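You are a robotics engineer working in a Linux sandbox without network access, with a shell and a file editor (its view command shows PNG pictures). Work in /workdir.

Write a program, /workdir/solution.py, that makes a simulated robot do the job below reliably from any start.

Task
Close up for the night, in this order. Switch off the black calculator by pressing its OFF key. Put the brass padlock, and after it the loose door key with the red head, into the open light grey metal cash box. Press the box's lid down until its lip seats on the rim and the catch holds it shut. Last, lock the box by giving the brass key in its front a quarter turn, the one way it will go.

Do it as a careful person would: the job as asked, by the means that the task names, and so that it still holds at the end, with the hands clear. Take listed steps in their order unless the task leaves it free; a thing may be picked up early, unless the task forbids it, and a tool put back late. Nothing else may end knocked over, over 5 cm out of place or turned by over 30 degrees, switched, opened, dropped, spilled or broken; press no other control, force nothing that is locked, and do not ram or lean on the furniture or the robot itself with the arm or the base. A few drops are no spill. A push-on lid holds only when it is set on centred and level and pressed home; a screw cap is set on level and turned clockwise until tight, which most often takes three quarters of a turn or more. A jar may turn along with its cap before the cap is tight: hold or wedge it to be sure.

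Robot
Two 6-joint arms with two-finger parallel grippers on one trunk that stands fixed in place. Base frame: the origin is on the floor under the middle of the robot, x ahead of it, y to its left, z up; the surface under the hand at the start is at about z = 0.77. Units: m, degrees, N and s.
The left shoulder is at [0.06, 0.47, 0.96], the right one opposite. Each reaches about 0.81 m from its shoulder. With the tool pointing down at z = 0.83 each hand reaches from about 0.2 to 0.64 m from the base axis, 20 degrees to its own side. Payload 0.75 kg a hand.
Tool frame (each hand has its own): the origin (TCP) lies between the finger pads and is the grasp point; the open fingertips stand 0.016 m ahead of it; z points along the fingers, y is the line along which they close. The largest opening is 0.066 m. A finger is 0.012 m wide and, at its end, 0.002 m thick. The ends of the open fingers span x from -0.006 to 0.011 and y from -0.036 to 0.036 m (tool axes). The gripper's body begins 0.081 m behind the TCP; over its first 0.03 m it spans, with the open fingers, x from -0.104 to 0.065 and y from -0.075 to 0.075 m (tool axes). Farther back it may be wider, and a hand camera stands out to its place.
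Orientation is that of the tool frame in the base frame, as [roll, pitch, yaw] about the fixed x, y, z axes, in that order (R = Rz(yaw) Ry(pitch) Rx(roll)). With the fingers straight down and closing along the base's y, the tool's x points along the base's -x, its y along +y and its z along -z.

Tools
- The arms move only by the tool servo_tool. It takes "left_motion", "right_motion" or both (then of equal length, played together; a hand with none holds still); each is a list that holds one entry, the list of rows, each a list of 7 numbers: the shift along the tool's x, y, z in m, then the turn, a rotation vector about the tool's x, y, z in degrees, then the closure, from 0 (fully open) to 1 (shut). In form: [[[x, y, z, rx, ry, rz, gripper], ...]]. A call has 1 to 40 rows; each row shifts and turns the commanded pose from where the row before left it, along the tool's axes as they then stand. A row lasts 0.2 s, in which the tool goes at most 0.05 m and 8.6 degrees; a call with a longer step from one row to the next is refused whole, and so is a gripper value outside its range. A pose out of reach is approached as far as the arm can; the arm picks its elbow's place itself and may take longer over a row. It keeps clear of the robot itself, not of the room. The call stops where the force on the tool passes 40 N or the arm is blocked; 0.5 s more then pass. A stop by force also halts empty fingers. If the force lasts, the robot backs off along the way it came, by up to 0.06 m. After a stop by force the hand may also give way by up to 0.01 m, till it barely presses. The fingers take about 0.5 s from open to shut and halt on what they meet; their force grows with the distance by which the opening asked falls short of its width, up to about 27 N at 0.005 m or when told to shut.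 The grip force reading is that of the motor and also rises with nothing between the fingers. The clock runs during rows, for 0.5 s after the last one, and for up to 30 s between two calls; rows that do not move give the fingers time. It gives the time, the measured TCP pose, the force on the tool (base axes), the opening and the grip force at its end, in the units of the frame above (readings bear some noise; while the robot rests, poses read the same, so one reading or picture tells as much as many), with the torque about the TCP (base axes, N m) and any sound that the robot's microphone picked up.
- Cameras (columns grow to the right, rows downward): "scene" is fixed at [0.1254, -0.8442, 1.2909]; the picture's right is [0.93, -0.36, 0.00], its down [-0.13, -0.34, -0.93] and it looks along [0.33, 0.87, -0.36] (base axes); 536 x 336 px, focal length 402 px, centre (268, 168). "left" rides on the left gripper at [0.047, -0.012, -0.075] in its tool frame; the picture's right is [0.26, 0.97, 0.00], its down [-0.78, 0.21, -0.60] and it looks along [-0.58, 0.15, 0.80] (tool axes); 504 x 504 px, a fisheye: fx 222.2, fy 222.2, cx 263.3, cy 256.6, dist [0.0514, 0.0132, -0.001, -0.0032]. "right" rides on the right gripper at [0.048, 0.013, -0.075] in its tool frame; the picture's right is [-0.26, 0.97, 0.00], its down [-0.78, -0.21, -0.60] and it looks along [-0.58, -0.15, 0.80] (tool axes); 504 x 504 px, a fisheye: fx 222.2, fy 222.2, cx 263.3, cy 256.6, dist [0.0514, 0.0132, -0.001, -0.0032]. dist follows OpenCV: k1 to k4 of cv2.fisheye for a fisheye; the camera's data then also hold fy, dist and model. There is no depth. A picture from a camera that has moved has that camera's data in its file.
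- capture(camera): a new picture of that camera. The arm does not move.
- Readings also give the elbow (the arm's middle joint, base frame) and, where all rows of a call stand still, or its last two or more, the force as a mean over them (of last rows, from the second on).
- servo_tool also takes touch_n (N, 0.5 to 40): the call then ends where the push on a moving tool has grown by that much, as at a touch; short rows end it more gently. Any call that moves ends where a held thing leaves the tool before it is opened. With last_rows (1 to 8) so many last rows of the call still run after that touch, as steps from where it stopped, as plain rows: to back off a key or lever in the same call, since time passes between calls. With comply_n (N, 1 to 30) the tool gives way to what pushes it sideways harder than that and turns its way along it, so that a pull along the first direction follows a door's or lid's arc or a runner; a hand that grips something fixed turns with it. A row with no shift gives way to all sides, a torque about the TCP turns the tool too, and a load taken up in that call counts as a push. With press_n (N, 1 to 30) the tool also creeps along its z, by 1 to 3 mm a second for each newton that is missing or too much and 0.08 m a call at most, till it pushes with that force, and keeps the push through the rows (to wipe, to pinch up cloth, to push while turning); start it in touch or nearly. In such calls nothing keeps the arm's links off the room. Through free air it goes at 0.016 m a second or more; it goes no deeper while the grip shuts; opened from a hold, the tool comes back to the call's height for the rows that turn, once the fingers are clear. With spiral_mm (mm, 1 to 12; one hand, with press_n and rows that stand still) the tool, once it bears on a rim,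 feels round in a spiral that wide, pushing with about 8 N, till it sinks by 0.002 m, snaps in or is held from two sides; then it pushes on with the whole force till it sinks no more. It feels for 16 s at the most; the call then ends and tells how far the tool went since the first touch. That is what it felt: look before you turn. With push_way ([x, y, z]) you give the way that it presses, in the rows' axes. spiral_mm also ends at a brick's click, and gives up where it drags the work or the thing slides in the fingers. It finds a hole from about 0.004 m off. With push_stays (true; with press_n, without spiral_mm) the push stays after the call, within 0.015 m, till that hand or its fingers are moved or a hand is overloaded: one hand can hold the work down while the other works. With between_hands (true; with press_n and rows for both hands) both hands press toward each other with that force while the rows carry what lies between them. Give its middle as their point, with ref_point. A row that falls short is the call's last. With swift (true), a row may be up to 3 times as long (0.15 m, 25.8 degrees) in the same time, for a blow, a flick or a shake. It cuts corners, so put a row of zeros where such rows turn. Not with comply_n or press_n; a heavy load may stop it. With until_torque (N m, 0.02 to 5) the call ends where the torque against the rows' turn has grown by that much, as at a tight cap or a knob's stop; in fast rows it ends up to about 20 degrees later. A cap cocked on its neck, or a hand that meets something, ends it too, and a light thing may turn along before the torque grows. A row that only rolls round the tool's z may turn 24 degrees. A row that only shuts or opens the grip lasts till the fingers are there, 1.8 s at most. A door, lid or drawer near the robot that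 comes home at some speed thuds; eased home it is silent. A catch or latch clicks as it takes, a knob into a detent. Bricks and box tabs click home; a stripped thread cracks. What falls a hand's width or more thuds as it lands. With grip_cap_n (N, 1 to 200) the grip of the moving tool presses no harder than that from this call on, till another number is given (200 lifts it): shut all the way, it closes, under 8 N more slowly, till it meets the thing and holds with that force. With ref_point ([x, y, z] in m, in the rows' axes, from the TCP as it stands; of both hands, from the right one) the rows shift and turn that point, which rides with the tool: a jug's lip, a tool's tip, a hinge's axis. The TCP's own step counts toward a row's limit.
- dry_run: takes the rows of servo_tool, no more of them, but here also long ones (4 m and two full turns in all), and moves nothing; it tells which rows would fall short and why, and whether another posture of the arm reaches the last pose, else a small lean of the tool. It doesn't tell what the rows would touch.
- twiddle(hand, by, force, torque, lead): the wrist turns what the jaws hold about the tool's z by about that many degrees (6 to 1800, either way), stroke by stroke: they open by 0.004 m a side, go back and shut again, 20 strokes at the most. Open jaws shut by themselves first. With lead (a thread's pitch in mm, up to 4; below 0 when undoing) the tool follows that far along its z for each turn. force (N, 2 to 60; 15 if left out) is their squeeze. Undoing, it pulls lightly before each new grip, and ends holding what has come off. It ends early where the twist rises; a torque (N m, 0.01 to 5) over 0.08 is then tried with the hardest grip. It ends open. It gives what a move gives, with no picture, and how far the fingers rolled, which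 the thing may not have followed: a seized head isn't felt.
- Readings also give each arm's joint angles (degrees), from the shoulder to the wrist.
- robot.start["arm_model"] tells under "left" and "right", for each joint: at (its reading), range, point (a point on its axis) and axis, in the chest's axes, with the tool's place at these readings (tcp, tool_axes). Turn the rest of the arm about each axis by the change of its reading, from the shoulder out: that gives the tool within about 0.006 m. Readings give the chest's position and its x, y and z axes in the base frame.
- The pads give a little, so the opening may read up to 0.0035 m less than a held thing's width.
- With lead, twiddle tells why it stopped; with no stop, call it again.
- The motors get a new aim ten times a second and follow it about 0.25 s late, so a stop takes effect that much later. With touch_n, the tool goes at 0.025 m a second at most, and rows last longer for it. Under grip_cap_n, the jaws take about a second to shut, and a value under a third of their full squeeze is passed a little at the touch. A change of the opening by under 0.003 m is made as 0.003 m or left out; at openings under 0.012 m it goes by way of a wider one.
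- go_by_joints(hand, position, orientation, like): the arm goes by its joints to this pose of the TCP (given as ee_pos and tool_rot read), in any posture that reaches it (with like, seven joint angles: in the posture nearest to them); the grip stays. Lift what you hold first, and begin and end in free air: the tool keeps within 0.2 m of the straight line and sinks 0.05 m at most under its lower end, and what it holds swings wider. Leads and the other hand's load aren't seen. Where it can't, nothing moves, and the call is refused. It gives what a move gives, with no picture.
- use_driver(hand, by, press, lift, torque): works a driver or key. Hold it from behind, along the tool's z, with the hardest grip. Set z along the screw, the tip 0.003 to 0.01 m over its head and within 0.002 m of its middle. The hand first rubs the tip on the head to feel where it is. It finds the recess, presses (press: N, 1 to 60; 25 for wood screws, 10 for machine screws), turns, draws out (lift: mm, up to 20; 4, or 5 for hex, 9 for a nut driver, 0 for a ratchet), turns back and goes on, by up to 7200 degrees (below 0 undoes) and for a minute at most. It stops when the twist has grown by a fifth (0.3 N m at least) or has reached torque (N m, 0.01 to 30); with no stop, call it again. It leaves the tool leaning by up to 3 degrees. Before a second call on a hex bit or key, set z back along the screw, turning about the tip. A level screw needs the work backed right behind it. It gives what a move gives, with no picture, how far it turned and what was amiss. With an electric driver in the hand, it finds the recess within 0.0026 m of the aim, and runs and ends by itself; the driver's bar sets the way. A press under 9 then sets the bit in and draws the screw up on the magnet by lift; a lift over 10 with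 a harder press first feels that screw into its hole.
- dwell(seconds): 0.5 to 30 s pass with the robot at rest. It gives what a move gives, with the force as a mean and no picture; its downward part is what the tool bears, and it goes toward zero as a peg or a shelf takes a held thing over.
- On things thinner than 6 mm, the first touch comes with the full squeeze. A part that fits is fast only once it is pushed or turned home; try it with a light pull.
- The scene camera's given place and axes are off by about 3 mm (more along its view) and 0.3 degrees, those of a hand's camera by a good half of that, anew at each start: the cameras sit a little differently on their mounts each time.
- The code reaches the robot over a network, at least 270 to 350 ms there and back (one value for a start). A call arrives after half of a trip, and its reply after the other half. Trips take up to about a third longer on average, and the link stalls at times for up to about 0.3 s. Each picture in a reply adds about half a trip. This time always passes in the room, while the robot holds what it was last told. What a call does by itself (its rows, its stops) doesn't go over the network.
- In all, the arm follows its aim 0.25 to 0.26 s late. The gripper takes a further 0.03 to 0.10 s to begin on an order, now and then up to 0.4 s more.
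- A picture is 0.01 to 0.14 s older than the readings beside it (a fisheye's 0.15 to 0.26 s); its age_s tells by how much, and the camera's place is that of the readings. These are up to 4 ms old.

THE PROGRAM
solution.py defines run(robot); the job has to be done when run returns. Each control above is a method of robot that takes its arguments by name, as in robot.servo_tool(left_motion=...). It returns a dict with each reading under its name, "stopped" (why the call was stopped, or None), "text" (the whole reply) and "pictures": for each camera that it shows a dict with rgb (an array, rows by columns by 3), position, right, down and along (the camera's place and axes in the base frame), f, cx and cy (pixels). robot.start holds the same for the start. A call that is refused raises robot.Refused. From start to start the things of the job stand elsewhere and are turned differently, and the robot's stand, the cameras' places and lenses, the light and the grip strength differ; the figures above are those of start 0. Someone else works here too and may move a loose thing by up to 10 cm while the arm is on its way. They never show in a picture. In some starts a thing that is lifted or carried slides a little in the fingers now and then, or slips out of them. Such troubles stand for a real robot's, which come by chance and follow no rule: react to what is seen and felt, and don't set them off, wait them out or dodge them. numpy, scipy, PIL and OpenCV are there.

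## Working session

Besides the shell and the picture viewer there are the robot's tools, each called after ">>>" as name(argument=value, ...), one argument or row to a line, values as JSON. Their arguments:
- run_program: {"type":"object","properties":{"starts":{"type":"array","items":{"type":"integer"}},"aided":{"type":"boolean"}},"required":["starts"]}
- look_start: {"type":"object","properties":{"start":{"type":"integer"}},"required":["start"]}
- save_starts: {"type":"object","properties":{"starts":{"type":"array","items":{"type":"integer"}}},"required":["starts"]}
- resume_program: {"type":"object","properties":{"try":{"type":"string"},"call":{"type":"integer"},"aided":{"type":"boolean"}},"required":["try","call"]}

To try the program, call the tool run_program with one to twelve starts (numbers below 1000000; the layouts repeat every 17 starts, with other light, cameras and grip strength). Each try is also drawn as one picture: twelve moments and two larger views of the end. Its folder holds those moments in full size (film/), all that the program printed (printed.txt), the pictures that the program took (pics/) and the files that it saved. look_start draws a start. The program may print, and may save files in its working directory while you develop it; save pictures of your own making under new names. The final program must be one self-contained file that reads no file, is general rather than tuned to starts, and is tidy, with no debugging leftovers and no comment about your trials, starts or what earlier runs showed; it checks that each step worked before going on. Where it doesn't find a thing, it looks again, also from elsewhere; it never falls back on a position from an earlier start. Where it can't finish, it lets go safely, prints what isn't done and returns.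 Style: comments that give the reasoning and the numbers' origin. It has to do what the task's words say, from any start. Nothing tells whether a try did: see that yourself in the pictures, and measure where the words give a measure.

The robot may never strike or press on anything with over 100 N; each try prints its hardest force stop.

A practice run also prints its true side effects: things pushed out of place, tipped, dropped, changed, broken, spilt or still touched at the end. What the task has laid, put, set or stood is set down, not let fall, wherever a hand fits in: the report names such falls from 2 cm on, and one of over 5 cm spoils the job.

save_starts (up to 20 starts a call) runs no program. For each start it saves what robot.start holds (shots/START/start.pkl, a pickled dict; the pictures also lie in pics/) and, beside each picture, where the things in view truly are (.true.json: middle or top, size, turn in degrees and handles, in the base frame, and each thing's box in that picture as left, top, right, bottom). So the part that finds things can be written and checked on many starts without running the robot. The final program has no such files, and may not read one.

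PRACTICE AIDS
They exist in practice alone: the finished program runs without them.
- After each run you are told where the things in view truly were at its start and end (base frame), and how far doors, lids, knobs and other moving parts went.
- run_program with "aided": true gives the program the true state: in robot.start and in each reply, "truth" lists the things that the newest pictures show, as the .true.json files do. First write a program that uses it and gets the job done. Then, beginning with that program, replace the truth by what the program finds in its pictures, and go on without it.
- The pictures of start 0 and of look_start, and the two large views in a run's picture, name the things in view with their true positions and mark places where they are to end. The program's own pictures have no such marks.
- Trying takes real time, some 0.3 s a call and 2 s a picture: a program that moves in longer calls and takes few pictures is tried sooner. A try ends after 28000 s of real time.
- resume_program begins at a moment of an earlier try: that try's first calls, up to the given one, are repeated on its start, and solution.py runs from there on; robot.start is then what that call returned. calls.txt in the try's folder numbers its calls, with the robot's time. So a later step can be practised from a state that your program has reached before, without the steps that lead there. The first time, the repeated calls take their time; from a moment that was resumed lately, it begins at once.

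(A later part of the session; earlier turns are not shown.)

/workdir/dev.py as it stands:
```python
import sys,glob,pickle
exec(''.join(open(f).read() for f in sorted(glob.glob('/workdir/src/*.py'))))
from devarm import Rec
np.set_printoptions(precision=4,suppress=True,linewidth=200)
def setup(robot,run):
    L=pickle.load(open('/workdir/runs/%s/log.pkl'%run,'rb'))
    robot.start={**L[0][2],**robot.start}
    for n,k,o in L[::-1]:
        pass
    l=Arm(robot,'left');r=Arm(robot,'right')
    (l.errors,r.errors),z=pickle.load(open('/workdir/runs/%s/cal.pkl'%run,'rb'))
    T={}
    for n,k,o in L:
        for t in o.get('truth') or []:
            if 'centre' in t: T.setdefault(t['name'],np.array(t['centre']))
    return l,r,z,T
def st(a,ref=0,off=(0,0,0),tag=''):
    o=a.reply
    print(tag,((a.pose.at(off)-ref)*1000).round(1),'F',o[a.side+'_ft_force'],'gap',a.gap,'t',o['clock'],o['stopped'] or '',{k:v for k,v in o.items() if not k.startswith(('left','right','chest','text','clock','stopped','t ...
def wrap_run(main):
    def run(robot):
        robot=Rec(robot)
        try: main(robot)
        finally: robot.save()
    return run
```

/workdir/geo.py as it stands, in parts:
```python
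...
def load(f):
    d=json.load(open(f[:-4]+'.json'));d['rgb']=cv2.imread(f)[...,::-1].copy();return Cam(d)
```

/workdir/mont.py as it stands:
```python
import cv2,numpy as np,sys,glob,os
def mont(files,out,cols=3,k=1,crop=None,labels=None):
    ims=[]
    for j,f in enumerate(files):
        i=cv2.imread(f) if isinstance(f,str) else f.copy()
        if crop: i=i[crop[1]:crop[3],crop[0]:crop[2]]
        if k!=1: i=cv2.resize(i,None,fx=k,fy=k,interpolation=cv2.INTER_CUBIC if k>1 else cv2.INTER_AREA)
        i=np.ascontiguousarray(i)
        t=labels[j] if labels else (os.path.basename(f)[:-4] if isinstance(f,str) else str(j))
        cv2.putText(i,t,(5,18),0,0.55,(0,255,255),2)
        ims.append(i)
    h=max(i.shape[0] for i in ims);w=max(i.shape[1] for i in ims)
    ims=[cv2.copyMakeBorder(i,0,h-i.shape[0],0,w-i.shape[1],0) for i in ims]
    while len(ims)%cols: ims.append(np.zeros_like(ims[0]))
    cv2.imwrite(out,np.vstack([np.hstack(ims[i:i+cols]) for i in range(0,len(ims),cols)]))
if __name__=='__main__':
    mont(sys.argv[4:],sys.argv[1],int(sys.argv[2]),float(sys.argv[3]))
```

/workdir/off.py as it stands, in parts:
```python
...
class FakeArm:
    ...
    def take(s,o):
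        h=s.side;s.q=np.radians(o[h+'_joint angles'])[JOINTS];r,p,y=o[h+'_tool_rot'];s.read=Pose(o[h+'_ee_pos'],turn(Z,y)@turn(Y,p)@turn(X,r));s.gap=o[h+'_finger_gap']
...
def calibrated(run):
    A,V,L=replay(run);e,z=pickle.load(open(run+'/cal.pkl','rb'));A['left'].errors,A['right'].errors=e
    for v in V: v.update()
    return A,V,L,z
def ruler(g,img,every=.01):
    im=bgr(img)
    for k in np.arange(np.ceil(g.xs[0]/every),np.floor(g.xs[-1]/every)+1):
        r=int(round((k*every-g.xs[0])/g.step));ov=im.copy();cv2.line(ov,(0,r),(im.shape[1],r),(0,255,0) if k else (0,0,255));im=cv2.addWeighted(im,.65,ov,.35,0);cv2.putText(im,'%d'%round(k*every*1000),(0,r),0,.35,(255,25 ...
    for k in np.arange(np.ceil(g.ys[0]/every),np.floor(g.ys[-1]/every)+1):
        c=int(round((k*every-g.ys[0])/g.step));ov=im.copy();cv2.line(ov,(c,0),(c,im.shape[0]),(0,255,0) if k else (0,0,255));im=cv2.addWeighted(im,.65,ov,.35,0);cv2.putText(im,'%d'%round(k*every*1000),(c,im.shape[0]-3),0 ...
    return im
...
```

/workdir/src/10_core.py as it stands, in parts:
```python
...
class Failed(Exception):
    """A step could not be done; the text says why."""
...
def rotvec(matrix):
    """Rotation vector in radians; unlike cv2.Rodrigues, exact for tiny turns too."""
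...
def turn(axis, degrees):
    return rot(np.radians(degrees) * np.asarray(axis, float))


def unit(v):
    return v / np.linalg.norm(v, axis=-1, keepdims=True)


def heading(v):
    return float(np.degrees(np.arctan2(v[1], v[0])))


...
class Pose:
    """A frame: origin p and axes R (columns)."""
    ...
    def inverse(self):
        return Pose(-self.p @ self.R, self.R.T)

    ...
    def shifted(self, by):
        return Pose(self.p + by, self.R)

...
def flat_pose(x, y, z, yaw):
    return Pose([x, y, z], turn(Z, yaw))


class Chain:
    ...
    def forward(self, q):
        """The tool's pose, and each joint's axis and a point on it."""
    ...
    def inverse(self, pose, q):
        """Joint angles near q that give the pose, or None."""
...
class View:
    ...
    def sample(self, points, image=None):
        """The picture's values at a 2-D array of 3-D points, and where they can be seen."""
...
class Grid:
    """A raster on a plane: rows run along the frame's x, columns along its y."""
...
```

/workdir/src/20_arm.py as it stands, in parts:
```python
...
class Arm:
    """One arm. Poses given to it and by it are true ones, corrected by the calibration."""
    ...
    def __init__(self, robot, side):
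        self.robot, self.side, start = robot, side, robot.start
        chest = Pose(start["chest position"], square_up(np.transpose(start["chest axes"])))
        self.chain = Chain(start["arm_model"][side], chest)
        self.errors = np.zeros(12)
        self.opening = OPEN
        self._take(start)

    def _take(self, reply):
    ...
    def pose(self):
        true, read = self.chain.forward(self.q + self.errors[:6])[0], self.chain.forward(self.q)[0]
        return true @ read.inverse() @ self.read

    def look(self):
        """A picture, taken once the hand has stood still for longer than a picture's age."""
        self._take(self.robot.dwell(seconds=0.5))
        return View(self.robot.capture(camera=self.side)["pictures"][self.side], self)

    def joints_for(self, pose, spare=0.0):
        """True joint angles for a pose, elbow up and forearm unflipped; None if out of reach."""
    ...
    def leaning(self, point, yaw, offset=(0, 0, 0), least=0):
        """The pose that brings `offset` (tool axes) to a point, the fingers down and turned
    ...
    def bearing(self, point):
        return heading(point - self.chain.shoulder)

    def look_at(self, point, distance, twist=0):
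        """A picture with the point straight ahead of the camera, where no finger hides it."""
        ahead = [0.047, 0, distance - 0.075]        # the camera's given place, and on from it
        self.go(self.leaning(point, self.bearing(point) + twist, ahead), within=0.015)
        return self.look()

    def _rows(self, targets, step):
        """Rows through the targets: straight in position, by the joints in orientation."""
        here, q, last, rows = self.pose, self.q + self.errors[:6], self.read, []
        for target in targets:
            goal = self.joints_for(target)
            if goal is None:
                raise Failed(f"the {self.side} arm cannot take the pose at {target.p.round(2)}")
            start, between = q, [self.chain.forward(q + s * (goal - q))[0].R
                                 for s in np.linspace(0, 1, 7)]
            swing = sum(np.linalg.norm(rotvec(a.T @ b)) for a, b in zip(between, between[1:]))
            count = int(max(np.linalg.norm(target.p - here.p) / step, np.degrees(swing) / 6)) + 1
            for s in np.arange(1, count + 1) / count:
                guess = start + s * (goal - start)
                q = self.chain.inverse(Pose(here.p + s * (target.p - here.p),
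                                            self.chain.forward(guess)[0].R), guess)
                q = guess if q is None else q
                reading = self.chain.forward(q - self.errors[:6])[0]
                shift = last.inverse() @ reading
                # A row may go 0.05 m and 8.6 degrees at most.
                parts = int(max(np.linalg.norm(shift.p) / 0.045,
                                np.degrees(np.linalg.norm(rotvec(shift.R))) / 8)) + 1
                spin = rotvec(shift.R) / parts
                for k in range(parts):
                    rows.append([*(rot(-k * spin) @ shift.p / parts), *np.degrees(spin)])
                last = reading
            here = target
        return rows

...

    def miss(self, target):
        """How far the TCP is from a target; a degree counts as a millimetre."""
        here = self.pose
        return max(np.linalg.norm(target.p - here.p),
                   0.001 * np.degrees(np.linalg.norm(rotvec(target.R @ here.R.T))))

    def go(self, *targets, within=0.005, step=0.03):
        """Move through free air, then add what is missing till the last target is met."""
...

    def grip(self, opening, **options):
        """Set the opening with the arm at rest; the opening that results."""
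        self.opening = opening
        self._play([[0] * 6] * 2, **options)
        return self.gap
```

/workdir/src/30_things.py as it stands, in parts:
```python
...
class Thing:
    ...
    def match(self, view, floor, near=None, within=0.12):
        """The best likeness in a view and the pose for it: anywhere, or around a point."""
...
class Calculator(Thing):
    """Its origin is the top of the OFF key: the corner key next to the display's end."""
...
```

```bash
cd /workdir && cat > fric.py <<'E'
from off import *
def track(run,h):
    L=pickle.load(open(run+'/log.pkl','rb'));a=FakeArm(L[0][2],h);a.take(L[0][2]);cmd=a.read;q=a.q.copy();out=[]
    for n,k,o in L[1:]:
        if n!='servo_tool' or h+'_motion' not in k: continue
        last=q.copy();prev=q.copy()
        for row in k[h+'_motion'][0]:
            cmd=cmd@Pose(row[:3],rot(np.radians(row[3:6])));prev=q;q=a.chain.inverse(cmd,q)
        q0=a.q.copy();a.take(o)
        _,axes,pts=a.chain.forward(a.q);J=np.vstack([np.cross(axes,a.read.p-pts).T,axes.T])
        tau=J.T@np.r_[o[h+'_ft_force'],o[h+'_torque']]
        out.append(dict(e=np.degrees(q-a.q),dq=np.degrees(a.q-q0),dc=np.degrees(q-last),end=np.degrees(q-prev),tau=tau,q=np.degrees(a.q),fk=(a.chain.forward(a.q)[0].p-a.read.p)*1000))
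    return out
E
cat > /tmp/a.py <<'E'
from fric import *
np.set_printoptions(precision=2,suppress=True,linewidth=200,floatmode='fixed',sign=' ')
for d in track('runs/008_start17','right'): print('end',d['end'].round(1),'e',d['e'],'tau',d['tau'])
print(d['fk'])
import matplotlib;matplotlib.use('Agg');import matplotlib.pyplot as P
f,ax=P.subplots(3,6,figsize=(18,9))
for s in range(17,26):
  for h in ('right','left'):
    D=track('runs/008_start%d'%s,h);g=lambda k:np.array([d[k] for d in D])
    for j in range(6):
        ax[0 if h=='right' else 1,j].plot(np.clip(g('end')[:,j],-3,3),g('e')[:,j],'.');
        if h=='right':ax[2,j].plot(g('e')[:,j],g('tau')[:,j],'.')
P.tight_layout();P.savefig('v/a.png',dpi=70)
E
python3 -c "exec(open('/tmp/a.py').read())"
```

```text
end [ 3.40  3.40 -3.70  0.00  0.20  3.40] e [ 0.14  0.08 -0.86  0.93  0.01 -0.12] tau [-0.49  1.44  4.59 -0.25  2.32 -0.03]
end [-0.60 -1.10  6.30  0.30 -9.60 -3.70] e [-0.51 -1.29  0.39  2.51 -0.44 -2.19] tau [ 0.39 -0.07 -3.80  0.13 -1.89  0.04]
end [ 0.50  4.30 -7.90  0.10  5.50  6.10] e [-0.20 -0.48 -0.67  1.10  0.26  0.06] tau [-0.17  2.73  6.37 -0.07  4.23 -0.03]
end [-1.00 -0.00  0.60  0.00 -0.50 -6.80] e [-0.42 -1.82  0.07  1.04  0.07 -0.97] tau [-0.09 -0.48 -4.84 -0.03 -3.30  0.04]
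end [-0.10  1.30 -3.20 -0.00  0.50  5.70] e [-0.54  0.19 -1.22  0.97  0.33  0.17] tau [ 0.21  2.53  6.31 -0.03  4.55 -0.05]
end [ 0.60  3.40 -1.90 -0.10 -4.60 -3.50] e [ 0.04  0.01 -1.04  1.01 -0.37 -0.47] tau [-0.91  2.60  6.22 -0.10  4.58  0.07]
end [ 0.30  3.00 -1.70 -0.00  0.20 -0.00] e [ 0.16 -0.28 -0.74  1.31  0.06 -0.60] tau [-0.00  2.65  6.32  0.14  4.46  0.05]
end [ 0.00 -4.30  2.80 -0.00  1.50  0.10] e [-0.18 -2.31 -0.32  1.46  0.56 -0.72] tau [-0.91 -0.46 -5.47 -0.19 -4.35  0.04]
end [ 0.40 -1.80  3.30  0.00  3.30 -0.00] e [-0.11 -2.28  0.17  1.11  0.76 -0.65] tau [-0.19  0.07 -5.04 -0.21 -4.02 -0.05]
end [ 0.00  0.10  1.00  0.00 -1.10 -5.80] e [ 0.07 -1.76  0.09  1.12  0.02 -0.97] tau [ 0.20 -0.43 -4.52 -0.10 -2.48 -0.06]
end [-0.10 -1.80 -2.50 -0.00  4.30  0.00] e [-0.16 -1.88 -0.60  0.84  0.45 -0.34] tau [-0.15  2.99  2.66  0.01  0.12 -0.01]
end [ 0.60  3.50 -6.00 -0.00  2.20  6.50] e [ 0.01  0.09 -1.54  0.98  0.65  0.26] tau [-0.46  3.71  7.06 -0.15  4.98  0.00]
end [ 0.10  1.60  0.00  0.40 -0.30  0.30] e [ 0.04 -0.21 -0.83  1.10  0.50 -0.16] tau [-0.91  2.06  4.90 -0.29  3.75 -0.00]
end [ 0.00  0.10  2.40  0.10 -1.90  5.80] e [-0.04 -2.24 -0.25  1.16 -0.02 -0.13] tau [ 0.21 -0.68 -5.73  0.09 -4.30 -0.02]
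end [-0.10 -1.70  0.20 -0.00 -0.20  0.20] e [-0.19 -2.72 -0.04  1.03 -0.21 -0.09] tau [ 0.28  0.26 -3.86 -0.04 -3.21 -0.06]
end [-0.00 -1.00 -3.10 -0.00  4.10  0.00] e [-0.18 -3.02 -0.31  0.97  0.25  0.01] tau [ 0.28  4.24  2.71  0.09  0.08 -0.04]
end [ 1.00  0.60 -1.50 -0.00 -1.50 -4.10] e [-0.07 -0.89 -1.91  1.13  0.50 -0.44] tau [-0.04  3.60  5.48 -0.04  3.81 -0.01]
end [-4.10 -2.60  1.70  0.20  2.80 -0.30] e [-1.15 -1.24  0.10  1.11  0.74 -1.12] tau [ 0.19 -0.25 -3.83  0.07 -2.74  0.03]
[-0.27 -0.13  0.21]Traceback (most recent call last):
  File "<string>", line 1, in <module>
    exec(open('/tmp/a.py').read())
    ~~~~^^^^^^^^^^^^^^^^^^^^^^^^^^
  File "<string>", line 5, in <module>
ModuleNotFoundError: No module named 'matplotlib'
```

View /workdir/v/a.png

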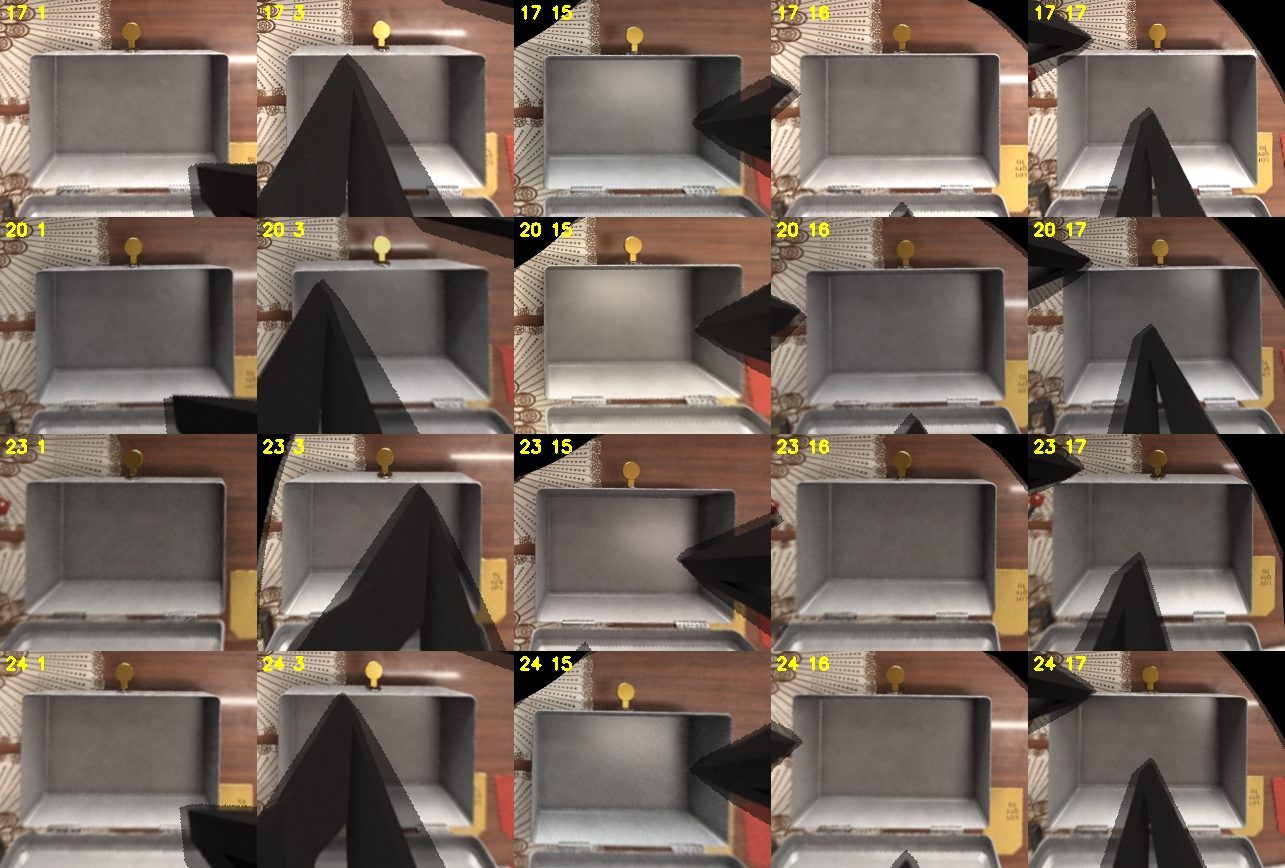

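```bash
cd /workdir && python3 - <<'E'
s=open('fric.py').read()
s=s.replace("out.append(dict(","""w=a.read.at([0,0,-.2]);F=np.array(o[h+'_ft_force']);M=np.array(o[h+'_torque'])
        tw=np.cross(axes,w-pts)@F;tt=np.cross(axes,a.read.p-pts)@F;tm=axes@M
        g=np.cross(axes,a.read.p-pts)@Z;gw=np.cross(axes,w-pts)@Z;ge=np.cross(axes,pts[2]-pts)@Z
        out.append(dict(tw=tw,tt=tt,tm=tm,g=g,gw=gw,ge=ge,""")
open('fric.py','w').write(s)
E
cat > /tmp/a.py <<'E'
from fric import *
np.set_printoptions(precision=2,suppress=True,linewidth=200,floatmode='fixed',sign=' ')
def fit(y,*c):
    A=np.c_[tuple(c)+(np.ones(len(y)),)];x=np.linalg.lstsq(A,y,rcond=None)[0];return x,round(float(np.std(y-A@x)),2)
D=track('runs/008_start17','right');g=lambda k:np.array([d[k] for d in D])
print(np.c_[g('end')[:,1:3],g('e')[:,1:3],g('tw')[:,:3],g('tt')[:,:3],g('gw')[:,1:3],g('tm')[:,3:]])
for s in range(17,26):
    D=track('runs/008_start%d'%s,'right');g=lambda k:np.array([d[k] for d in D])
    o=''
    for j in (0,1,2,4,5):
        m=np.abs(g('end')[:,j])>.5
        x,r=fit(g('e')[m,j],np.sign(g('end')[m,j]));o+='%d:%s %s '%(j,x,r)
    print(s,o,'|',fit(g('e')[:,1],g('tw')[:,1],g('gw')[:,1]),fit(g('e')[:,1],g('tt')[:,1],g('gw')[:,1]))
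E
python3 -c "exec(open('/tmp/a.py').read())"
```

```text
[[ 3.38 -3.72  0.08 -0.86 -0.48 -0.88  2.27 -0.52  1.56  4.71 -0.37 -0.30 -0.02 -0.12 -0.03]
 [-1.09  6.28 -1.29  0.39  0.29  1.82 -1.91  0.43 -0.28 -4.02 -0.23 -0.25  0.02  0.21  0.03]
 [ 4.26 -7.93 -0.48 -0.67 -0.16 -1.49  2.14 -0.20  3.02  6.65 -0.50 -0.30 -0.01 -0.28 -0.03]
 [-0.05  0.56 -1.82  0.07 -0.03  2.82 -1.54 -0.05 -0.58 -4.93 -0.45 -0.29 -0.03  0.09  0.04]
 [ 1.32 -3.24  0.19 -1.22  0.14 -2.01  1.77  0.18  2.80  6.58 -0.49 -0.30 -0.08 -0.27 -0.05]
 [ 3.38 -1.94  0.01 -1.04 -0.66 -1.99  1.63 -0.87  2.26  5.88 -0.55 -0.30  0.06  0.34  0.06]
 [ 2.96 -1.69 -0.28 -0.74  0.10 -1.82  1.85  0.01  3.00  6.68 -0.57 -0.29  0.09 -0.36  0.06]
 [-4.31  2.83 -2.31 -0.32 -0.88  3.90 -1.11 -0.93 -0.01 -5.01 -0.52 -0.29  0.08 -0.46  0.04]
 [-1.76  3.32 -2.28  0.17 -0.31  4.11 -1.01 -0.24  0.47 -4.64 -0.45 -0.28 -0.07 -0.40 -0.04]
 [ 0.11  1.05 -1.76  0.09  0.11  2.05 -2.04  0.15 -0.83 -4.92 -0.41 -0.24 -0.12  0.40 -0.05]
 [-1.79 -2.54 -1.88 -0.60 -0.16  2.87  2.53 -0.16  3.34  3.01 -0.41 -0.28  0.05 -0.35 -0.01]
 [ 3.50 -6.02  0.09 -1.54 -0.32 -1.27  2.09 -0.47  4.11  7.46 -0.55 -0.30 -0.08 -0.41 -0.01]
 [ 1.60  0.01 -0.21 -0.83 -0.80 -1.69  1.15 -0.91  2.38  5.22 -0.56 -0.30 -0.02 -0.32  0.01]
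 [ 0.08  2.44 -2.24 -0.25  0.13  3.62 -1.42  0.20 -1.01 -6.05 -0.53 -0.28  0.06  0.33 -0.02]
 [-1.68  0.21 -2.72 -0.04  0.17  3.48 -0.64  0.23  0.04 -4.08 -0.53 -0.28 -0.09  0.23 -0.05]
 [-0.98 -3.08 -3.02 -0.31  0.24  4.16  2.62  0.23  4.60  3.06 -0.53 -0.30 -0.02 -0.36 -0.04]
 [ 0.58 -1.54 -0.89 -1.91  0.10 -0.20  1.68  0.01  3.20  5.08 -0.53 -0.30 -0.11  0.40 -0.01]
 [-2.59  1.72 -1.24  0.10  0.20  2.49 -1.09  0.22  0.15 -3.43 -0.29 -0.30 -0.07 -0.40  0.03]]
17 0:[ 0.36 -0.33] 0.22 1:[ 0.96 -1.15] 0.49 2:[ 0.51 -0.48] 0.38 4:[ 0.29  0.23] 0.26 5:[ 0.53 -0.48] 0.46  | (array([-0.44,  2.10,  0.25]), 0.23) (array([ 0.27,  1.39, -0.99]), 0.94)
18 0:[ 0.34 -0.36] 0.29 1:[ 0.96 -1.15] 0.54 2:[ 0.66 -0.15] 0.34 4:[ 0.28 -0.08] 0.32 5:[ 0.41 -0.51] 0.33  | (array([-0.42,  2.92,  0.46]), 0.28) (array([-0.09, -0.29, -1.19]), 1.02)
19 0:[ 0.08  0.17] 0.17 1:[ 0.83 -0.63] 0.44 2:[ 0.70  0.14] 0.64 4:[ 0.52 -0.11] 0.39 5:[ 0.25  0.20] 0.21  | (array([-0.34,  2.00,  0.47]), 0.41) (array([-0.03, -2.88, -2.04]), 0.91)
20 0:[ 0.23 -0.40] 0.19 1:[ 1.05 -1.20] 0.56 2:[ 0.54 -0.14] 0.3 4:[ 0.44 -0.12] 0.31 5:[ 0.35 -0.59] 0.39  | (array([-0.43,  3.56,  0.84]), 0.23) (array([-0.01, -1.29, -1.88]), 1.2)
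21 0:[ 0.21 -0.46] 0.42 1:[ 0.97 -1.31] 0.37 2:[ 0.48 -0.26] 0.23 4:[ 0.32  0.06] 0.16 5:[ 0.40 -0.48] 0.32  | (array([-0.40,  2.48,  0.09]), 0.31) (array([ 0.09, -2.50, -2.58]), 1.04)
22 0:[ 0.22 -0.31] 0.25 1:[ 1.13 -1.47] 0.5 2:[ 0.66 -0.10] 0.21 4:[ 0.33 -0.09] 0.24 5:[ 0.44 -0.51] 0.59  | (array([-0.43,  2.70,  0.27]), 0.17) (array([ 0.03, -1.00, -1.93]), 1.2)
23 0:[ 0.15 -0.02] 0.09 1:[ 0.88 -0.43] 0.4 2:[ 0.60 -0.10] 0.27 4:[ 0.40 -0.22] 0.26 5:[ 0.30  0.11] 0.22  | (array([-0.41,  1.91,  0.66]), 0.26) (array([ 0.23, -0.75, -1.07]), 0.8)
24 0:[ 0.08  0.13] 0.07 1:[ 1.02 -0.49] 0.36 2:[ 0.47 -0.02] 0.29 4:[ 0.38 -0.07] 0.25 5:[ 0.13  0.14] 0.3  | (array([-0.40,  2.51,  0.86]), 0.22) (array([-0.02, -2.12, -1.49]), 1.08)
25 0:[ 0.24 -0.43] 0.19 1:[ 1.02 -1.17] 0.34 2:[ 0.64 -0.45] 0.33 4:[ 0.34  0.14] 0.25 5:[ 0.56 -0.63] 0.59  | (array([-0.39,  1.23, -0.38]), 0.28) (array([ 0.21, -2.33, -2.65]), 1.0)
```

```bash
cd /workdir && cat > /tmp/a.py <<'E'
from fric import *
np.set_printoptions(precision=2,suppress=True,linewidth=200,floatmode='fixed',sign=' ')
def fit(y,*c):
    A=np.c_[tuple(c)];x=np.linalg.lstsq(A,y,rcond=None)[0];return x,round(float(np.std(y-A@x)),2)
for h in('right','left'):
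  DD=[track('runs/008_start%d'%s,h) for s in range(17,26)];D=sum(DD,[]);g=lambda k:np.array([d[k] for d in D]);idn=np.concatenate([[i]*len(d) for i,d in enumerate(DD)])
  for j in range(6):
    m=np.abs(g('end')[:,j])>(.5 if j!=3 else .1);sg=np.sign(g('end')[:,j]);lev=np.abs(g('gw' if j<3 else 'g')[:,j]);one=np.eye(9)[idn]
    tau=g('tw' if j<3 else 'tm')[:,j]
    x,r=fit(g('e')[m,j],sg[m],(sg*lev)[m],lev[m],one[m]);y,r2=fit(g('e')[:,j],tau,lev,one);w,r3=fit(tau[m],sg[m],(sg*lev)[m],lev[m],one[m])
    p,r4=fit(tau[m],one[m]*sg[m,None],lev[m],one[m])
    print(h,j,m.sum(),'e:',x[:3],r,'slope',y[:2],r2,'tau',w[:3],r3,'per start',p[:9],'lev',np.percentile(lev,[10,90]))
E
python3 -c "exec(open('/tmp/a.py').read())"
```

```text
right 0 73 e: [ 0.21  0.00 -0.00] 0.25 slope [-0.29  0.00] 0.24 tau [-0.17 -0.00  0.00] 0.24 per start [-0.25 -0.22 -0.19 -0.19 -0.27 -0.08 -0.12 -0.13 -0.14] lev [ 0.00  0.00]
right 1 152 e: [ 0.13  2.08 -2.68] 0.31 slope [-0.41 -2.46] 0.29 tau [ 0.34 -6.37 -0.15] 0.55 per start [-2.47 -2.59 -2.84 -2.85 -2.80 -2.84 -2.54 -2.97 -2.92] lev [ 0.37  0.55]
right 2 161 e: [ 0.43  0.50 -2.21] 0.37 slope [-0.29 -2.09] 0.4 tau [-4.73 10.41  2.45] 0.56 per start [-1.65 -1.86 -1.72 -1.48 -1.40 -1.81 -1.65 -1.73 -1.81] lev [ 0.25  0.30]
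right 3 51 e: [  0.25 -15.75 -21.97] 0.37 slope [-0.06 -0.96] 0.29 tau [-0.04 -2.60 -4.57] 0.05 per start [-0.04 -0.06 -0.13 -0.06 -0.07 -0.04  0.01 -0.09 -0.02] lev [ 0.00  0.01]
right 4 133 e: [ 0.34 -0.27 -2.68] 0.27 slope [-0.81 -2.81] 0.28 tau [-0.32 -0.12 -0.20] 0.11 per start [-0.36 -0.34 -0.33 -0.35 -0.29 -0.26 -0.28 -0.33 -0.37] lev [ 0.00  0.10]
right 5 108 e: [   0.35  622.78  618.98] 0.41 slope [  -5.56 -282.92] 0.41 tau [-0.02 64.54 65.51] 0.04 per start [-0.02 -0.01 -0.02 -0.03 -0.02 -0.01 -0.02 -0.01 -0.03] lev [ 0.00  0.00]
left 0 53 e: [ 0.05  0.00  0.00] 0.16 slope [-0.09  0.00] 0.17 tau [-0.25  0.00 -0.00] 0.23 per start [-0.05 -0.34 -0.50 -0.16 -0.22 -0.46 -0.26 -0.09 -0.20] lev [ 0.00  0.00]
left 1 62 e: [ 0.40  1.72 -3.70] 0.16 slope [-0.42 -2.59] 0.23 tau [-1.81 -1.86  1.60] 0.34 per start [-2.52 -2.31 -2.71 -2.51 -2.51 -2.96 -2.66 -2.71 -2.70] lev [ 0.30  0.54]
left 2 50 e: [-29.62 100.38  97.40] 0.29 slope [-0.25  4.89] 0.3 tau [ 16.89 -62.28 312.73] 0.28 per start [-1.66 -1.77 -1.89 -1.45 -1.76 -1.70 -1.52 -1.91 -1.98] lev [ 0.29  0.30]
left 3 12 e: [  0.18  -6.66 -43.11] 0.04 slope [ 0.21  4.45] 0.23 tau [-0.01 -7.16 -1.83] 0.02 per start [ 0.00 -0.00  0.02  0.01 -0.02  0.00 -0.01 -0.10 -0.00] lev [ 0.00  0.01]
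left 4 47 e: [ 0.39 -0.92 -2.85] 0.23 slope [-0.95 -2.50] 0.27 tau [-0.33  0.33  0.30] 0.07 per start [-0.32 -0.34 -0.32 -0.24 -0.42 -0.31 -0.31 -0.34 -0.29] lev [ 0.00  0.09]
left 5 53 e: [     0.22  31735.23  30857.01] 0.25 slope [   -4.16 -1170.26] 0.24 tau [  -0.03 7047.48 7038.87] 0.03 per start [-0.01 -0.05 -0.03 -0.02 -0.03 -0.03 -0.03 -0.05 -0.02] lev [ 0.00  0.00]
```

```bash
cd /workdir && python3 - <<'E'
s=open('src/20_arm.py').read()
a=s.index("    def _rows(");b=s.index("    def miss(")
s=s[:a]+'''    def _path(self, q, targets, step):
        """True joint angles through the targets: straight in position, turning by the joints."""
        for target in targets:
            start, goal = q, self.joints_for(target)
            if goal is None:
                raise Failed(f"the {self.side} arm cannot take the pose at {target.p.round(2)}")
            between = [self.chain.forward(start + s * (goal - start))[0]
                       for s in np.linspace(0, 1, 7)]
            swing = sum(np.linalg.norm(rotvec(a.R.T @ b.R)) for a, b in zip(between, between[1:]))
            here = between[0].p
            count = int(max(np.linalg.norm(target.p - here) / step, np.degrees(swing) / 6)) + 1
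            for s in np.arange(1, count + 1) / count:
                guess = start + s * (goal - start)
                q = self.chain.inverse(Pose(here + s * (target.p - here),
                                            self.chain.forward(guess)[0].R), guess)
                q = guess if q is None else q
                yield q

    def _command(self, q, change):
        """The pose to command for the readings q, when the joints get there by `change`.

        A joint sags by 2.5 degrees for each metre of its lever, and moves only once its command
        leads by its friction. The lead is put in at once, or a reversing hand would go astray.
        """
        tool, axes, points = self.chain.forward(q)
        lever = np.cross(axes, tool.at([0, 0, -WRIST / 2]) - points)[:, 2]
        friction = np.radians([0.1, 0.25 + 1.6 * abs(lever[1]), 0.45, 0.1, 0.28, 0.2])
        self.lead = np.clip(self.lead + 10 * change / friction, -1, 1)
        return self.chain.forward(q + np.radians(2.5) * lever + self.lead * friction)[0]

    def _play(self, rows):
        closure = float(np.clip(1 - self.opening / OPEN, 0, 1))
        rows = [[float(x) for x in row] + [closure] for row in rows]
        for first in range(0, len(rows), 40):
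            self._take(self.robot.servo_tool(**{self.side + "_motion": [rows[first:first + 40]]}))
            if self.reply["stopped"]:
                self.aim, self.lead = None, np.zeros(6)     # the command was taken back
                break

    def move(self, *targets, step=0.03, pushing=False):
        """One pass through the targets, `step` metres a row.

        The next move makes up for what this one misses, unless this one is `pushing`: then
        the next starts from this one's aim, so that no force builds up against a thing.
        """
        q = self.q if self.aim is None else self.aim
        last, rows = self._command(q, 0), []
        for true in self._path(q + self.errors[:6], targets, step):
            command = self._command(true - self.errors[:6], true - self.errors[:6] - q)
            shift = last.inverse() @ command
            # A row may go 0.05 m and 8.6 degrees at most.
            parts = int(max(np.linalg.norm(shift.p) / 0.048,
                            np.degrees(np.linalg.norm(rotvec(shift.R))) / 8.4)) + 1
            spin = rotvec(shift.R) / parts
            rows += [[*(rot(-k * spin) @ shift.p / parts), *np.degrees(spin)] for k in range(parts)]
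            q, last = true - self.errors[:6], command
        self.aim = q if pushing else None
        self._play(rows)

'''+s[b:]
a=s.index("    def grip(")
s=s[:a]+'''    def lower(self, target, give, beyond=0.008):
        """Feel straight down to a target and up to `beyond` past it; the height over it reached.

        The force reading is mostly friction, but the height is exact. So the hand sinks in
        small steps till it stays behind by `give`; it then presses with 0.5 to 1.5 N a mm.
        """
        aim = height = self.pose.p[2] - target.p[2]
        while height - aim < give and height > -beyond:
            before, aim = height, aim - 0.003
            self.move(target.shifted([0, 0, aim]), pushing=True)
            height = self.pose.p[2] - target.p[2]
            if self.reply["stopped"]:
                break
            if before - height > 0.0015:        # still free
                self.aim, aim = None, height
        return height

    def grip(self, opening):
        """Set the opening with the arm at rest; the opening that results."""
        self.opening = opening
        self._play([[0] * 6] * 2)
        return self.gap


'''
s=s.replace('''        self.opening = OPEN
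''','''        self.opening, self.aim, self.lead = OPEN, None, np.zeros(6)
''',1)
open('src/20_arm.py','w').write(s)
E
cat >> dev.py <<'E'
def verbose(a,ref,off):
    m=Arm.move
    def mv(*t,**k):
        m(a,*t,**k);st(a,ref,off,'  aim %s'%((t[-1].at(off)-ref)*1000).round(1))
    a.move=mv
E
cat > solution.py <<'E'
import sys;sys.path.insert(0,'/workdir')
from dev import *
@wrap_run
def run(robot):
    l,r,z,T=setup(robot,'008_start17')
    C=Calculator();sc,p=C.match(r.look_at(T['off key']+[.04,0,0],.22),z,T['off key']);print(sc,p.p,p.yaw)
    corner=[.008,0,.016];verbose(r,p.p,corner)
    at=lambda h:r.leaning(p.p+[0,0,h],r.bearing(p.p),corner)
    r.go(at(.035));sc,p=C.match(r.look(),z,p.p);print(sc,p.p,p.yaw,at(0).R[:,2])
    r.opening=0;P=at(0)
    r.move(P.shifted([0,0,.015]),step=.01)
    print(r.lower(P,.012))
    r.move(P.shifted([0,0,.002]))
    r.move(P.shifted([0,0,.01]))
    r.move(at(.04))
    r.opening=OPEN
    r.look_at(p.at(C.middle),.22)
    q=np.array([.45,-.2,z]);tip=[0.0025,0,.016];verbose(r,q,tip)
    at=lambda h:r.leaning(q+[0,0,h],0,tip)
    r.opening=.04
    r.go(at(.06));r.move(at(.015),step=.01)
    print(r.lower(at(0),.005))
    r.move(at(.002));r.move(at(.005));r.move(at(.03))
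E
```

```text
(no output)
```

>>> resume_program(
  try="008_start17",
  call=27,
  aided=true,
)

```text
start 17: the program ran to its end; ended at 92 s after 36 calls; force stops 0; side effects: none; picture: runs/010_start17/film.png
truly, at the start (base frame, m): off key middle [0.665, -0.183, 0.787], slid to -0.0 (shut 0.0, open 0.002); padlock middle [0.421, -0.281, 0.779], turned -155.0 degrees; cash box top [0.5, 0.07, 0.775], turned -90.0 degrees; door key middle [0.476, -0.142, 0.772], turned 3.0 degrees; cash box lid middle [0.63, 0.071, 0.905], turned to 105.0 degrees (shut 0.0, open 105.0); cash box key middle [0.393, 0.07, 0.804], turned to 90.0 degrees (shut 0.0, open 90.0); cash box middle [0.5, 0.07, 0.798], turned -90.0 degrees
truly, at the end (base frame, m): off key middle [0.667, -0.182, 0.787], slid to -0.0 (shut 0.0, open 0.002); padlock middle [0.421, -0.281, 0.779], turned -155.0 degrees; cash box top [0.5, 0.07, 0.775], turned -90.0 degrees; door key middle [0.476, -0.142, 0.772], turned 3.0 degrees; cash box lid middle [0.63, 0.071, 0.905], turned to 105.0 degrees (shut 0.0, open 105.0); cash box key middle [0.393, 0.07, 0.804], turned to 90.0 degrees (shut 0.0, open 90.0); lace mat middle [0.37, -0.19, 0.771], turned -89.0 degrees; divide key middle [0.663, -0.161, 0.787], slid to -0.0 (shut 0.0, open 0.002); minus key middle [0.66, -0.14, 0.787], slid to -0.0 (shut 0.0, open 0.002); lace mat middle [0.665, -0.165, 0.771], turned -89.0 degrees; clear key middle [0.657, -0.119, 0.787], slid to -0.0 (shut 0.0, open 0.002); times key middle [0.685, -0.157, 0.787], slid to -0.0 (shut 0.0, open 0.002); percent key middle [0.688, -0.178, 0.787], slid to -0.0 (shut 0.0, open 0.002); plus key middle [0.681, -0.137, 0.787], slid to -0.0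 (shut 0.0, open 0.002); equals key middle [0.678, -0.116, 0.787], slid to -0.0 (shut 0.0, open 0.002); six key middle [0.706, -0.154, 0.787], slid to -0.0 (shut 0.0, open 0.002)
truly, parts that move: off key slides from 0 (shut) to 2 (open) mm: -0 at the start, -0 to 2 on the way, -0 at the end; cash box lid turns from 0 (shut) to 105 (open) degrees: 105 at the start, 105 to 105 on the way, 105 at the end; cash box key turns from 0 (shut) to 90 (open) degrees: 90 at the start, 90 to 90 on the way, 90 at the end; divide key slides from 0 (shut) to 2 (open) mm: -0 at the start, -0 to -0 on the way, -0 at the end; percent key slides from 0 (shut) to 2 (open) mm: -0 at the start, -0 to -0 on the way, -0 at the end; minus key slides from 0 (shut) to 2 (open) mm: -0 at the start, -0 to -0 on the way, -0 at the end; times key slides from 0 (shut) to 2 (open) mm: -0 at the start, -0 to -0 on the way, -0 at the end; nine key slides from 0 (shut) to 2 (open) mm: -0 at the start, -0 to -0 on the way, -0 at the end
0.7761589 [ 0.6666 -0.1815  0.7878] 8.5
  aim [ 0.  0. 35.] [-1.4 -2.1 34.6] F [6.8, 2.4, 4.6] gap 0.0659 t 55.5  
0.7602522 [ 0.6661 -0.1811  0.7878] 8.5 [ 0.4513  0.2151 -0.866 ]
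  aim [-0.4  0.4 15. ] [-0.3  0.4 15.5] F [-25.1, -13.4, 1.9] gap 0.0 t 60.3  
  aim [-0.4  0.4 12.5] [-0.3  1.  11.2] F [7.0, 2.9, 3.2] gap 0.0 t 61.3  
  aim [-0.4  0.4  8.2] [0.3 0.1 9.6] F [-25.5, -13.4, 1.7] gap 0.0 t 62.3  
  aim [-0.4  0.4  6.6] [-0.   1.9  6.8] F [-7.3, -3.5, 3.4] gap 0.0 t 63.4  
  aim [-0.4  0.4  3.8] [-1.2  0.7  1.9] F [-16.8, -8.2, 3.8] gap 0.0 t 64.3  
  aim [-0.4  0.4 -1.1] [0.5 0.4 1.7] F [6.6, 3.9, 5.4] gap 0.0 t 65.3  
  aim [-0.4  0.4 -4.1] [ 1.   0.3 -0. ] F [-5.4, -2.3, 7.7] gap 0.0 t 66.3  {'heard': 'click'}
  aim [-0.4  0.4 -3. ] [ 1.2  0.3 -0.1] F [-8.0, -3.6, 6.9] gap 0.0 t 67.3  
  aim [-0.4  0.4 -6. ] [ 1.6  1.  -0.1] F [-17.8, -7.6, 10.3] gap 0.0 t 68.3  
  aim [-0.4  0.4 -9. ] [ 2.8  1.5 -0.3] F [-7.8, -3.3, 11.6] gap 0.0 t 69.3  
  aim [ -0.4   0.4 -12. ] [ 3.8  1.8 -0.4] F [-2.5, -1.2, 12.9] gap 0.0 t 70.3  
  aim [ -0.4   0.4 -15. ] [ 4.9  2.6 -0.3] F [1.7, -0.1, 12.3] gap 0.0 t 71.3  
-0.00038093078265410973
  aim [-0.4  0.4  2. ] [0.3 0.4 2.4] F [6.8, 3.2, -7.7] gap 0.0 t 72.5  {'heard': 'click'}
  aim [-0.4  0.4 10. ] [-0.   0.5  8.4] F [7.2, 2.7, -7.5] gap 0.0 t 73.5  
  aim [-0.4  0.4 40. ] [ 0.   0.9 38.6] F [25.7, 12.7, -3.8] gap 0.0 t 74.6  
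  aim [  0.2  -7.  127.3] [ -1.5  -6.  127.7] F [4.3, 2.3, -6.7] gap 0.0659 t 76.1  
  aim [ 0.  0. 60.] [ 2.5 -0.6 57.4] F [16.1, 9.5, -5.7] gap 0.04 t 80.2  
  aim [ 0.  0. 15.] [-1.6  1.2 16.1] F [4.9, 0.9, 4.9] gap 0.04 t 82.0  
  aim [ 0.   0.  13.1] [-0.4  1.1 13.4] F [-12.8, -8.3, 3.5] gap 0.04 t 83.0  
  aim [ 0.   0.  10.4] [ 0.1  0.2 10.5] F [3.1, 2.9, 4.9] gap 0.04 t 84.0  
  aim [0.  0.  7.5] [-0.4 -1.8  6.6] F [-1.8, -2.0, 4.1] gap 0.04 t 85.1  
  aim [0.  0.  3.6] [1.4 1.2 4.2] F [-12.7, -9.2, 4.2] gap 0.04 t 86.1  
  aim [0.  0.  1.2] [-0.4  0.6  1.7] F [7.8, 3.5, 9.0] gap 0.04 t 87.1  
  aim [ 0.   0.  -1.3] [-0.1  0.6  1.5] F [5.4, 4.1, 13.7] gap 0.0398 t 88.1  
  aim [ 0.   0.  -4.3] [0.  0.7 1.5] F [5.7, 5.3, 16.7] gap 0.04 t 89.1  
0.0015446267156780102
  aim [0. 0. 2.] [0.9 0.1 2.5] F [-2.3, -2.3, -7.1] gap 0.04 t 90.1  
  aim [0. 0. 5.] [0.  0.4 4.2] F [-4.5, -2.5, -7.9] gap 0.04 t 91.1  
  aim [ 0.  0. 30.] [ 0.1 -0.6 27.8] F [-3.1, -2.4, -8.2] gap 0.04 t 92.1
```

```bash
cd /workdir && cp runs/008_start17/cal.pkl runs/010_start17/ && cat > /tmp/a.py <<'E'
from off import *
A,V,L,z=calibrated('runs/010_start17') if 0 else (None,)*4
L0=pickle.load(open('runs/008_start17/log.pkl','rb'));L=pickle.load(open('runs/010_start17/log.pkl','rb'))
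L[0]=('start',{},{**L0[0][2],**L[0][2]});pickle.dump(L,open('runs/010_start17/log.pkl','wb'))
A,V,L,z=calibrated('runs/010_start17');ims=[]
for v in V[-3:]:
    sc,p=Calculator().match(v,z,[.666,-.18]);print(sc)
    g=Grid(p,(-.02,.11),(-.06,.08),.0004);im,seen=v.sample(g.points);ims.append(ruler(g,im))
mont(ims,'v/a.png',3)
E
python3 -c "exec(open('/tmp/a.py').read())"
```

```text
0.77621776
0.765196
0.7945475
```

View /workdir/v/a.png

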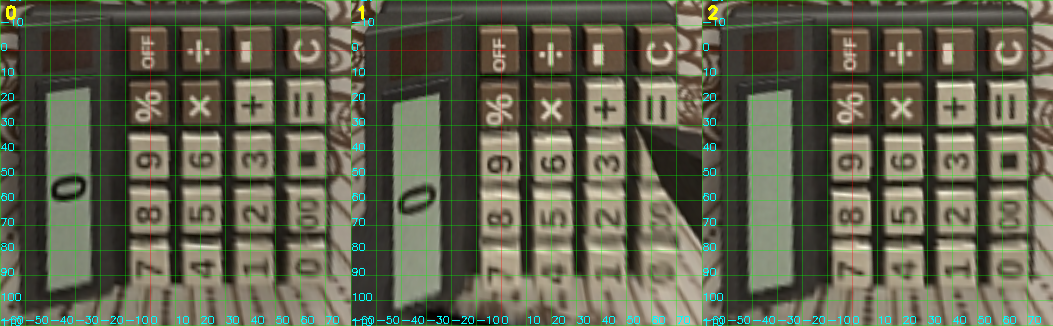

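```bash
cd /workdir && cat > src/35_room.py <<'E'
# ----------------------------------------------------------------- clearance

def edges(near, far):
    """Points along the edges of a block between two rectangles (x range, y range, z)."""
    corners = np.array([[[xs[i], ys[j], z] for i, j in ((0, 0), (0, 1), (1, 1), (1, 0))]
                        for xs, ys, z in (near, far)])
    ends = [(corners[0], corners[1]), (corners, np.roll(corners, 1, axis=1))]
    return np.vstack([np.linspace(a, b, 12).reshape(-1, 3) for a, b in ends])


def hand_outline(opening):
    """The hand's outline in tool axes, from the given sizes and from pictures of it."""
    finger = edges(((-0.003, 0.008), (0, 0.003), TIP), ((-0.030, 0.033), (0, 0.036), -0.075))
    finger = finger + [0, opening / 2, 0]
    blocks = [((-0.03, 0.03), (-0.075, 0.075), -0.081, -0.105),     # rail
              ((0.035, 0.065), (-0.035, 0.035), -0.070, -0.100),    # camera
              ((-0.118, -0.04), (-0.027, 0.027), -0.090, -0.147),   # bracket
              ((-0.045, 0.045), (-0.045, 0.045), -0.105, -0.220)]   # wrist
    return np.vstack([finger, finger * [1, -1, 1]]
                     + [edges((xs, ys, a), (xs, ys, b)) for xs, ys, a, b in blocks])


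def off_block(points, low, high):
    """Distance of points from a block; below zero inside it."""
    out = np.maximum(np.subtract(low, points), points - high)
    return np.linalg.norm(np.maximum(out, 0), axis=-1) + np.minimum(out.max(-1), 0)


def lid_frame(box, angle):
    """On the hinge; the lid lies along -x and stands open at 105 degrees."""
    return box @ Pose([0.086, 0, 0.056], turn(Y, angle))


def off_box(box, points):
    """Least distance of points from the walls and the lid of the open box."""
    local = box.local(points)
    walls = np.hypot(off_block(local[:, :2], (-0.081, -0.121), (0.081, 0.121)),
                     np.maximum(local[:, 2] - 0.055, 0))
    lid = off_block(lid_frame(box, 105).local(points), (-0.177, -0.126, 0), (0, 0.126, 0.045))
    key = off_block(local, (-0.12, -0.012, 0), (-0.083, 0.012, 0.04))
    return min(walls.min(), lid.min(), key.min())


E
cat > /tmp/a.py <<'E'
from off import *
sh=np.array([.06,-.47,.96])
for bx,by in((.5,.12),(.55,.07),(.5,.07)):
 for op,ext,nm in((.05,edges(((-.0175,.045),(-.02,.02),.015),((-.0175,.045),(-.02,.02),0)),'padlock'),(.032,edges(((-.011,.04),(-.011,.011),.016),((-.011,.04),(-.011,.011),.013)),'key')):
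  box=flat_pose(bx,by,.77,0);H=np.vstack([hand_outline(op),ext]);print(bx,by,nm,'rows x, columns y: lean/clearance/roll')
  for x in(-.04,-.02,0,.02,.04):
    o=''
    for y in(-.08,-.06,-.04,-.02,0,.02,.04):
        p=box.at([x,y,.005]);ac=unit(np.cross(p-sh,Z));best=(-1,0,0)
        for roll in range(-165,166,15):
            for lean in range(0,66,2):
                R=turn(ac,lean)@turn(Z,heading(p-sh)+roll)@DOWN;P=Pose(p-R@[0,0,.016],R)
                if np.linalg.norm(P.at([0,0,-.2])-sh)<.588: break
            pts=P.at(H);pts[:,2]+=max(0,p[2]-pts[:,2].min());c=off_box(box,pts)
            if c>best[0]: best=(c,lean,roll)
        o+='%3d/%3.0f/%4d  '%(best[1],best[0]*1000,best[2])
    print('  ',x,'\t',o)
E
python3 -c "exec(open('/tmp/a.py').read())"
```

```text
0.5 0.12 padlock rows x, columns y: lean/clearance/roll
   -0.04 	  18/  2/-135   22/  2/  45   26/  3/ 135   32/  4/ 135   36/  2/ 105   42/  1/  45   48/  1/ 165  
   -0.02 	  20/  3/-135   26/  4/   0   30/  9/ -15   34/ 10/ -45   40/  8/ -45   46/  7/ 135   54/  3/ 150  
   0 	  24/  5/-150   28/ 11/  45   34/ 10/  45   38/  8/ -30   44/  3/ -15   52/  2/ 150   60/  1/ 150  
   0.02 	  28/  2/-150   32/ 12/-150   38/  8/  45   44/  6/  30   50/  7/  15   58/  3/  30   64/  2/  30  
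   0.04 	  32/  2/-150   38/ 10/  30   42/  6/-150   48/  3/ -30   56/  5/ -15   64/  6/   0   64/  8/ -45  
0.5 0.12 key rows x, columns y: lean/clearance/roll
   -0.04 	  18/  2/  75   22/  2/  75   26/  7/ 135   32/  3/   0   36/  2/ -15   42/  2/ -30   48/  2/ -30  
   -0.02 	  20/  4/-150   26/  7/  45   30/ 11/ -15   34/  9/ -45   40/  4/ -45   46/  3/ 135   54/  3/ 150  
   0 	  24/  3/-150   28/ 17/  30   34/  8/  45   38/  8/  30   44/  5/  45   52/  2/ 150   60/  1/ 150  
   0.02 	  28/  3/-150   32/ 15/  30   38/  5/-150   44/  5/ -30   50/  5/  15   58/  4/  15   64/  2/  30  
   0.04 	  32/  2/   0   38/ 10/  30   42/  3/-150   48/  2/ -60   56/  3/ -15   64/  2/   0   64/  4/ -45  
0.55 0.07 padlock rows x, columns y: lean/clearance/roll
   -0.04 	  16/  1/ 150   20/  2/  30   24/  5/ 135   28/  2/ 165   34/  2/ 150   38/  1/  15   44/  1/ 120  
   -0.02 	  20/  2/ -30   24/  4/   0   28/ 10/ -15   32/ 11/ -45   38/ 10/ -45   42/ 10/ 150   48/  7/ 150  
   0 	  24/  5/-135   28/ 10/  45   32/ 12/   0   36/ 10/ -15   42/  3/  30   48/  5/ 135   54/  1/ -15  
   0.02 	  28/  2/ -90   32/ 11/  45   36/ 10/  15   42/ 10/  30   48/  6/  45   54/  4/  45   62/  2/ 165  
   0.04 	  32/  3/-150   38/ 10/  30   42/  4/-135   48/  5/  30   54/  7/ -15   62/  5/ -30   64/  3/ -45  
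0.55 0.07 key rows x, columns y: lean/clearance/roll
   -0.04 	  16/  2/-150   20/  3/ 135   24/  4/ 135   28/  3/  90   34/  2/  15   38/  2/ -15   44/  2/ -30  
   -0.02 	  20/  4/-135   24/  7/   0   28/ 15/ -45   32/ 13/ -45   38/  8/ -45   42/  6/ 150   48/  3/ 150  
   0 	  24/  4/-135   28/ 15/  45   32/ 10/  60   36/  7/  45   42/  2/   0   48/  2/   0   54/  1/ -15  
   0.02 	  28/  3/ -15   32/ 12/  45   36/  8/ -45   42/  8/ -30   48/  6/  45   54/  5/  45   62/  2/ 165  
   0.04 	  32/  3/ -15   38/  6/  45   42/  2/ -15   48/  4/ -45   54/  2/   0   62/  2/   0   64/  1/   0  
0.5 0.07 padlock rows x, columns y: lean/clearance/roll
   -0.04 	   6/  1/ 165   10/  6/ 120   16/ 13/ 135   20/ 12/ 135   24/ 10/ 135   28/  8/ 135   34/  3/ 135  
   -0.02 	  10/  7/-135   14/  7/  45   18/ 15/ 120   22/ 21/ 135   28/ 19/ 135   32/ 18/ 135   38/ 13/ 135  
   0 	  14/ 10/-135   18/ 17/-135   22/ 19/   0   26/ 20/ -15   32/ 15/ -15   36/ 16/ 135   42/  8/ 135  
   0.02 	  18/  7/-135   22/ 20/-150   26/ 20/  15   30/ 22/  30   36/ 20/ -30   40/ 16/ -30   46/ 11/  15  
   0.04 	  22/  5/-135   26/ 13/-135   30/ 15/  15   34/ 15/  15   40/ 18/ -15   46/ 19/ -30   52/ 18/ -30  
0.5 0.07 key rows x, columns y: lean/clearance/roll
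   -0.04 	   6/  2/-150   10/ 12/ 135   16/ 12/ 135   20/ 10/ 135   24/  8/ 135   28/  6/ 135   34/  2/   0  
   -0.02 	  10/ 12/-135   14/ 15/  45   18/ 20/ -45   22/ 20/ -45   28/ 16/ 135   32/ 15/ 135   38/ 10/ 135  
   0 	  14/ 10/-135   18/ 21/-135   22/ 20/   0   26/ 19/  30   32/ 16/  45   36/ 12/  45   42/  6/  45  
   0.02 	  18/  6/-135   22/ 20/  30   26/ 18/  15   30/ 19/  30   36/ 17/  15   40/ 14/  15   46/  9/  15  
   0.04 	  22/  4/-135   26/ 17/  30   30/ 20/-135   34/ 16/-120   40/ 20/ -15   46/ 18/ -30   52/ 14/ -45  
```

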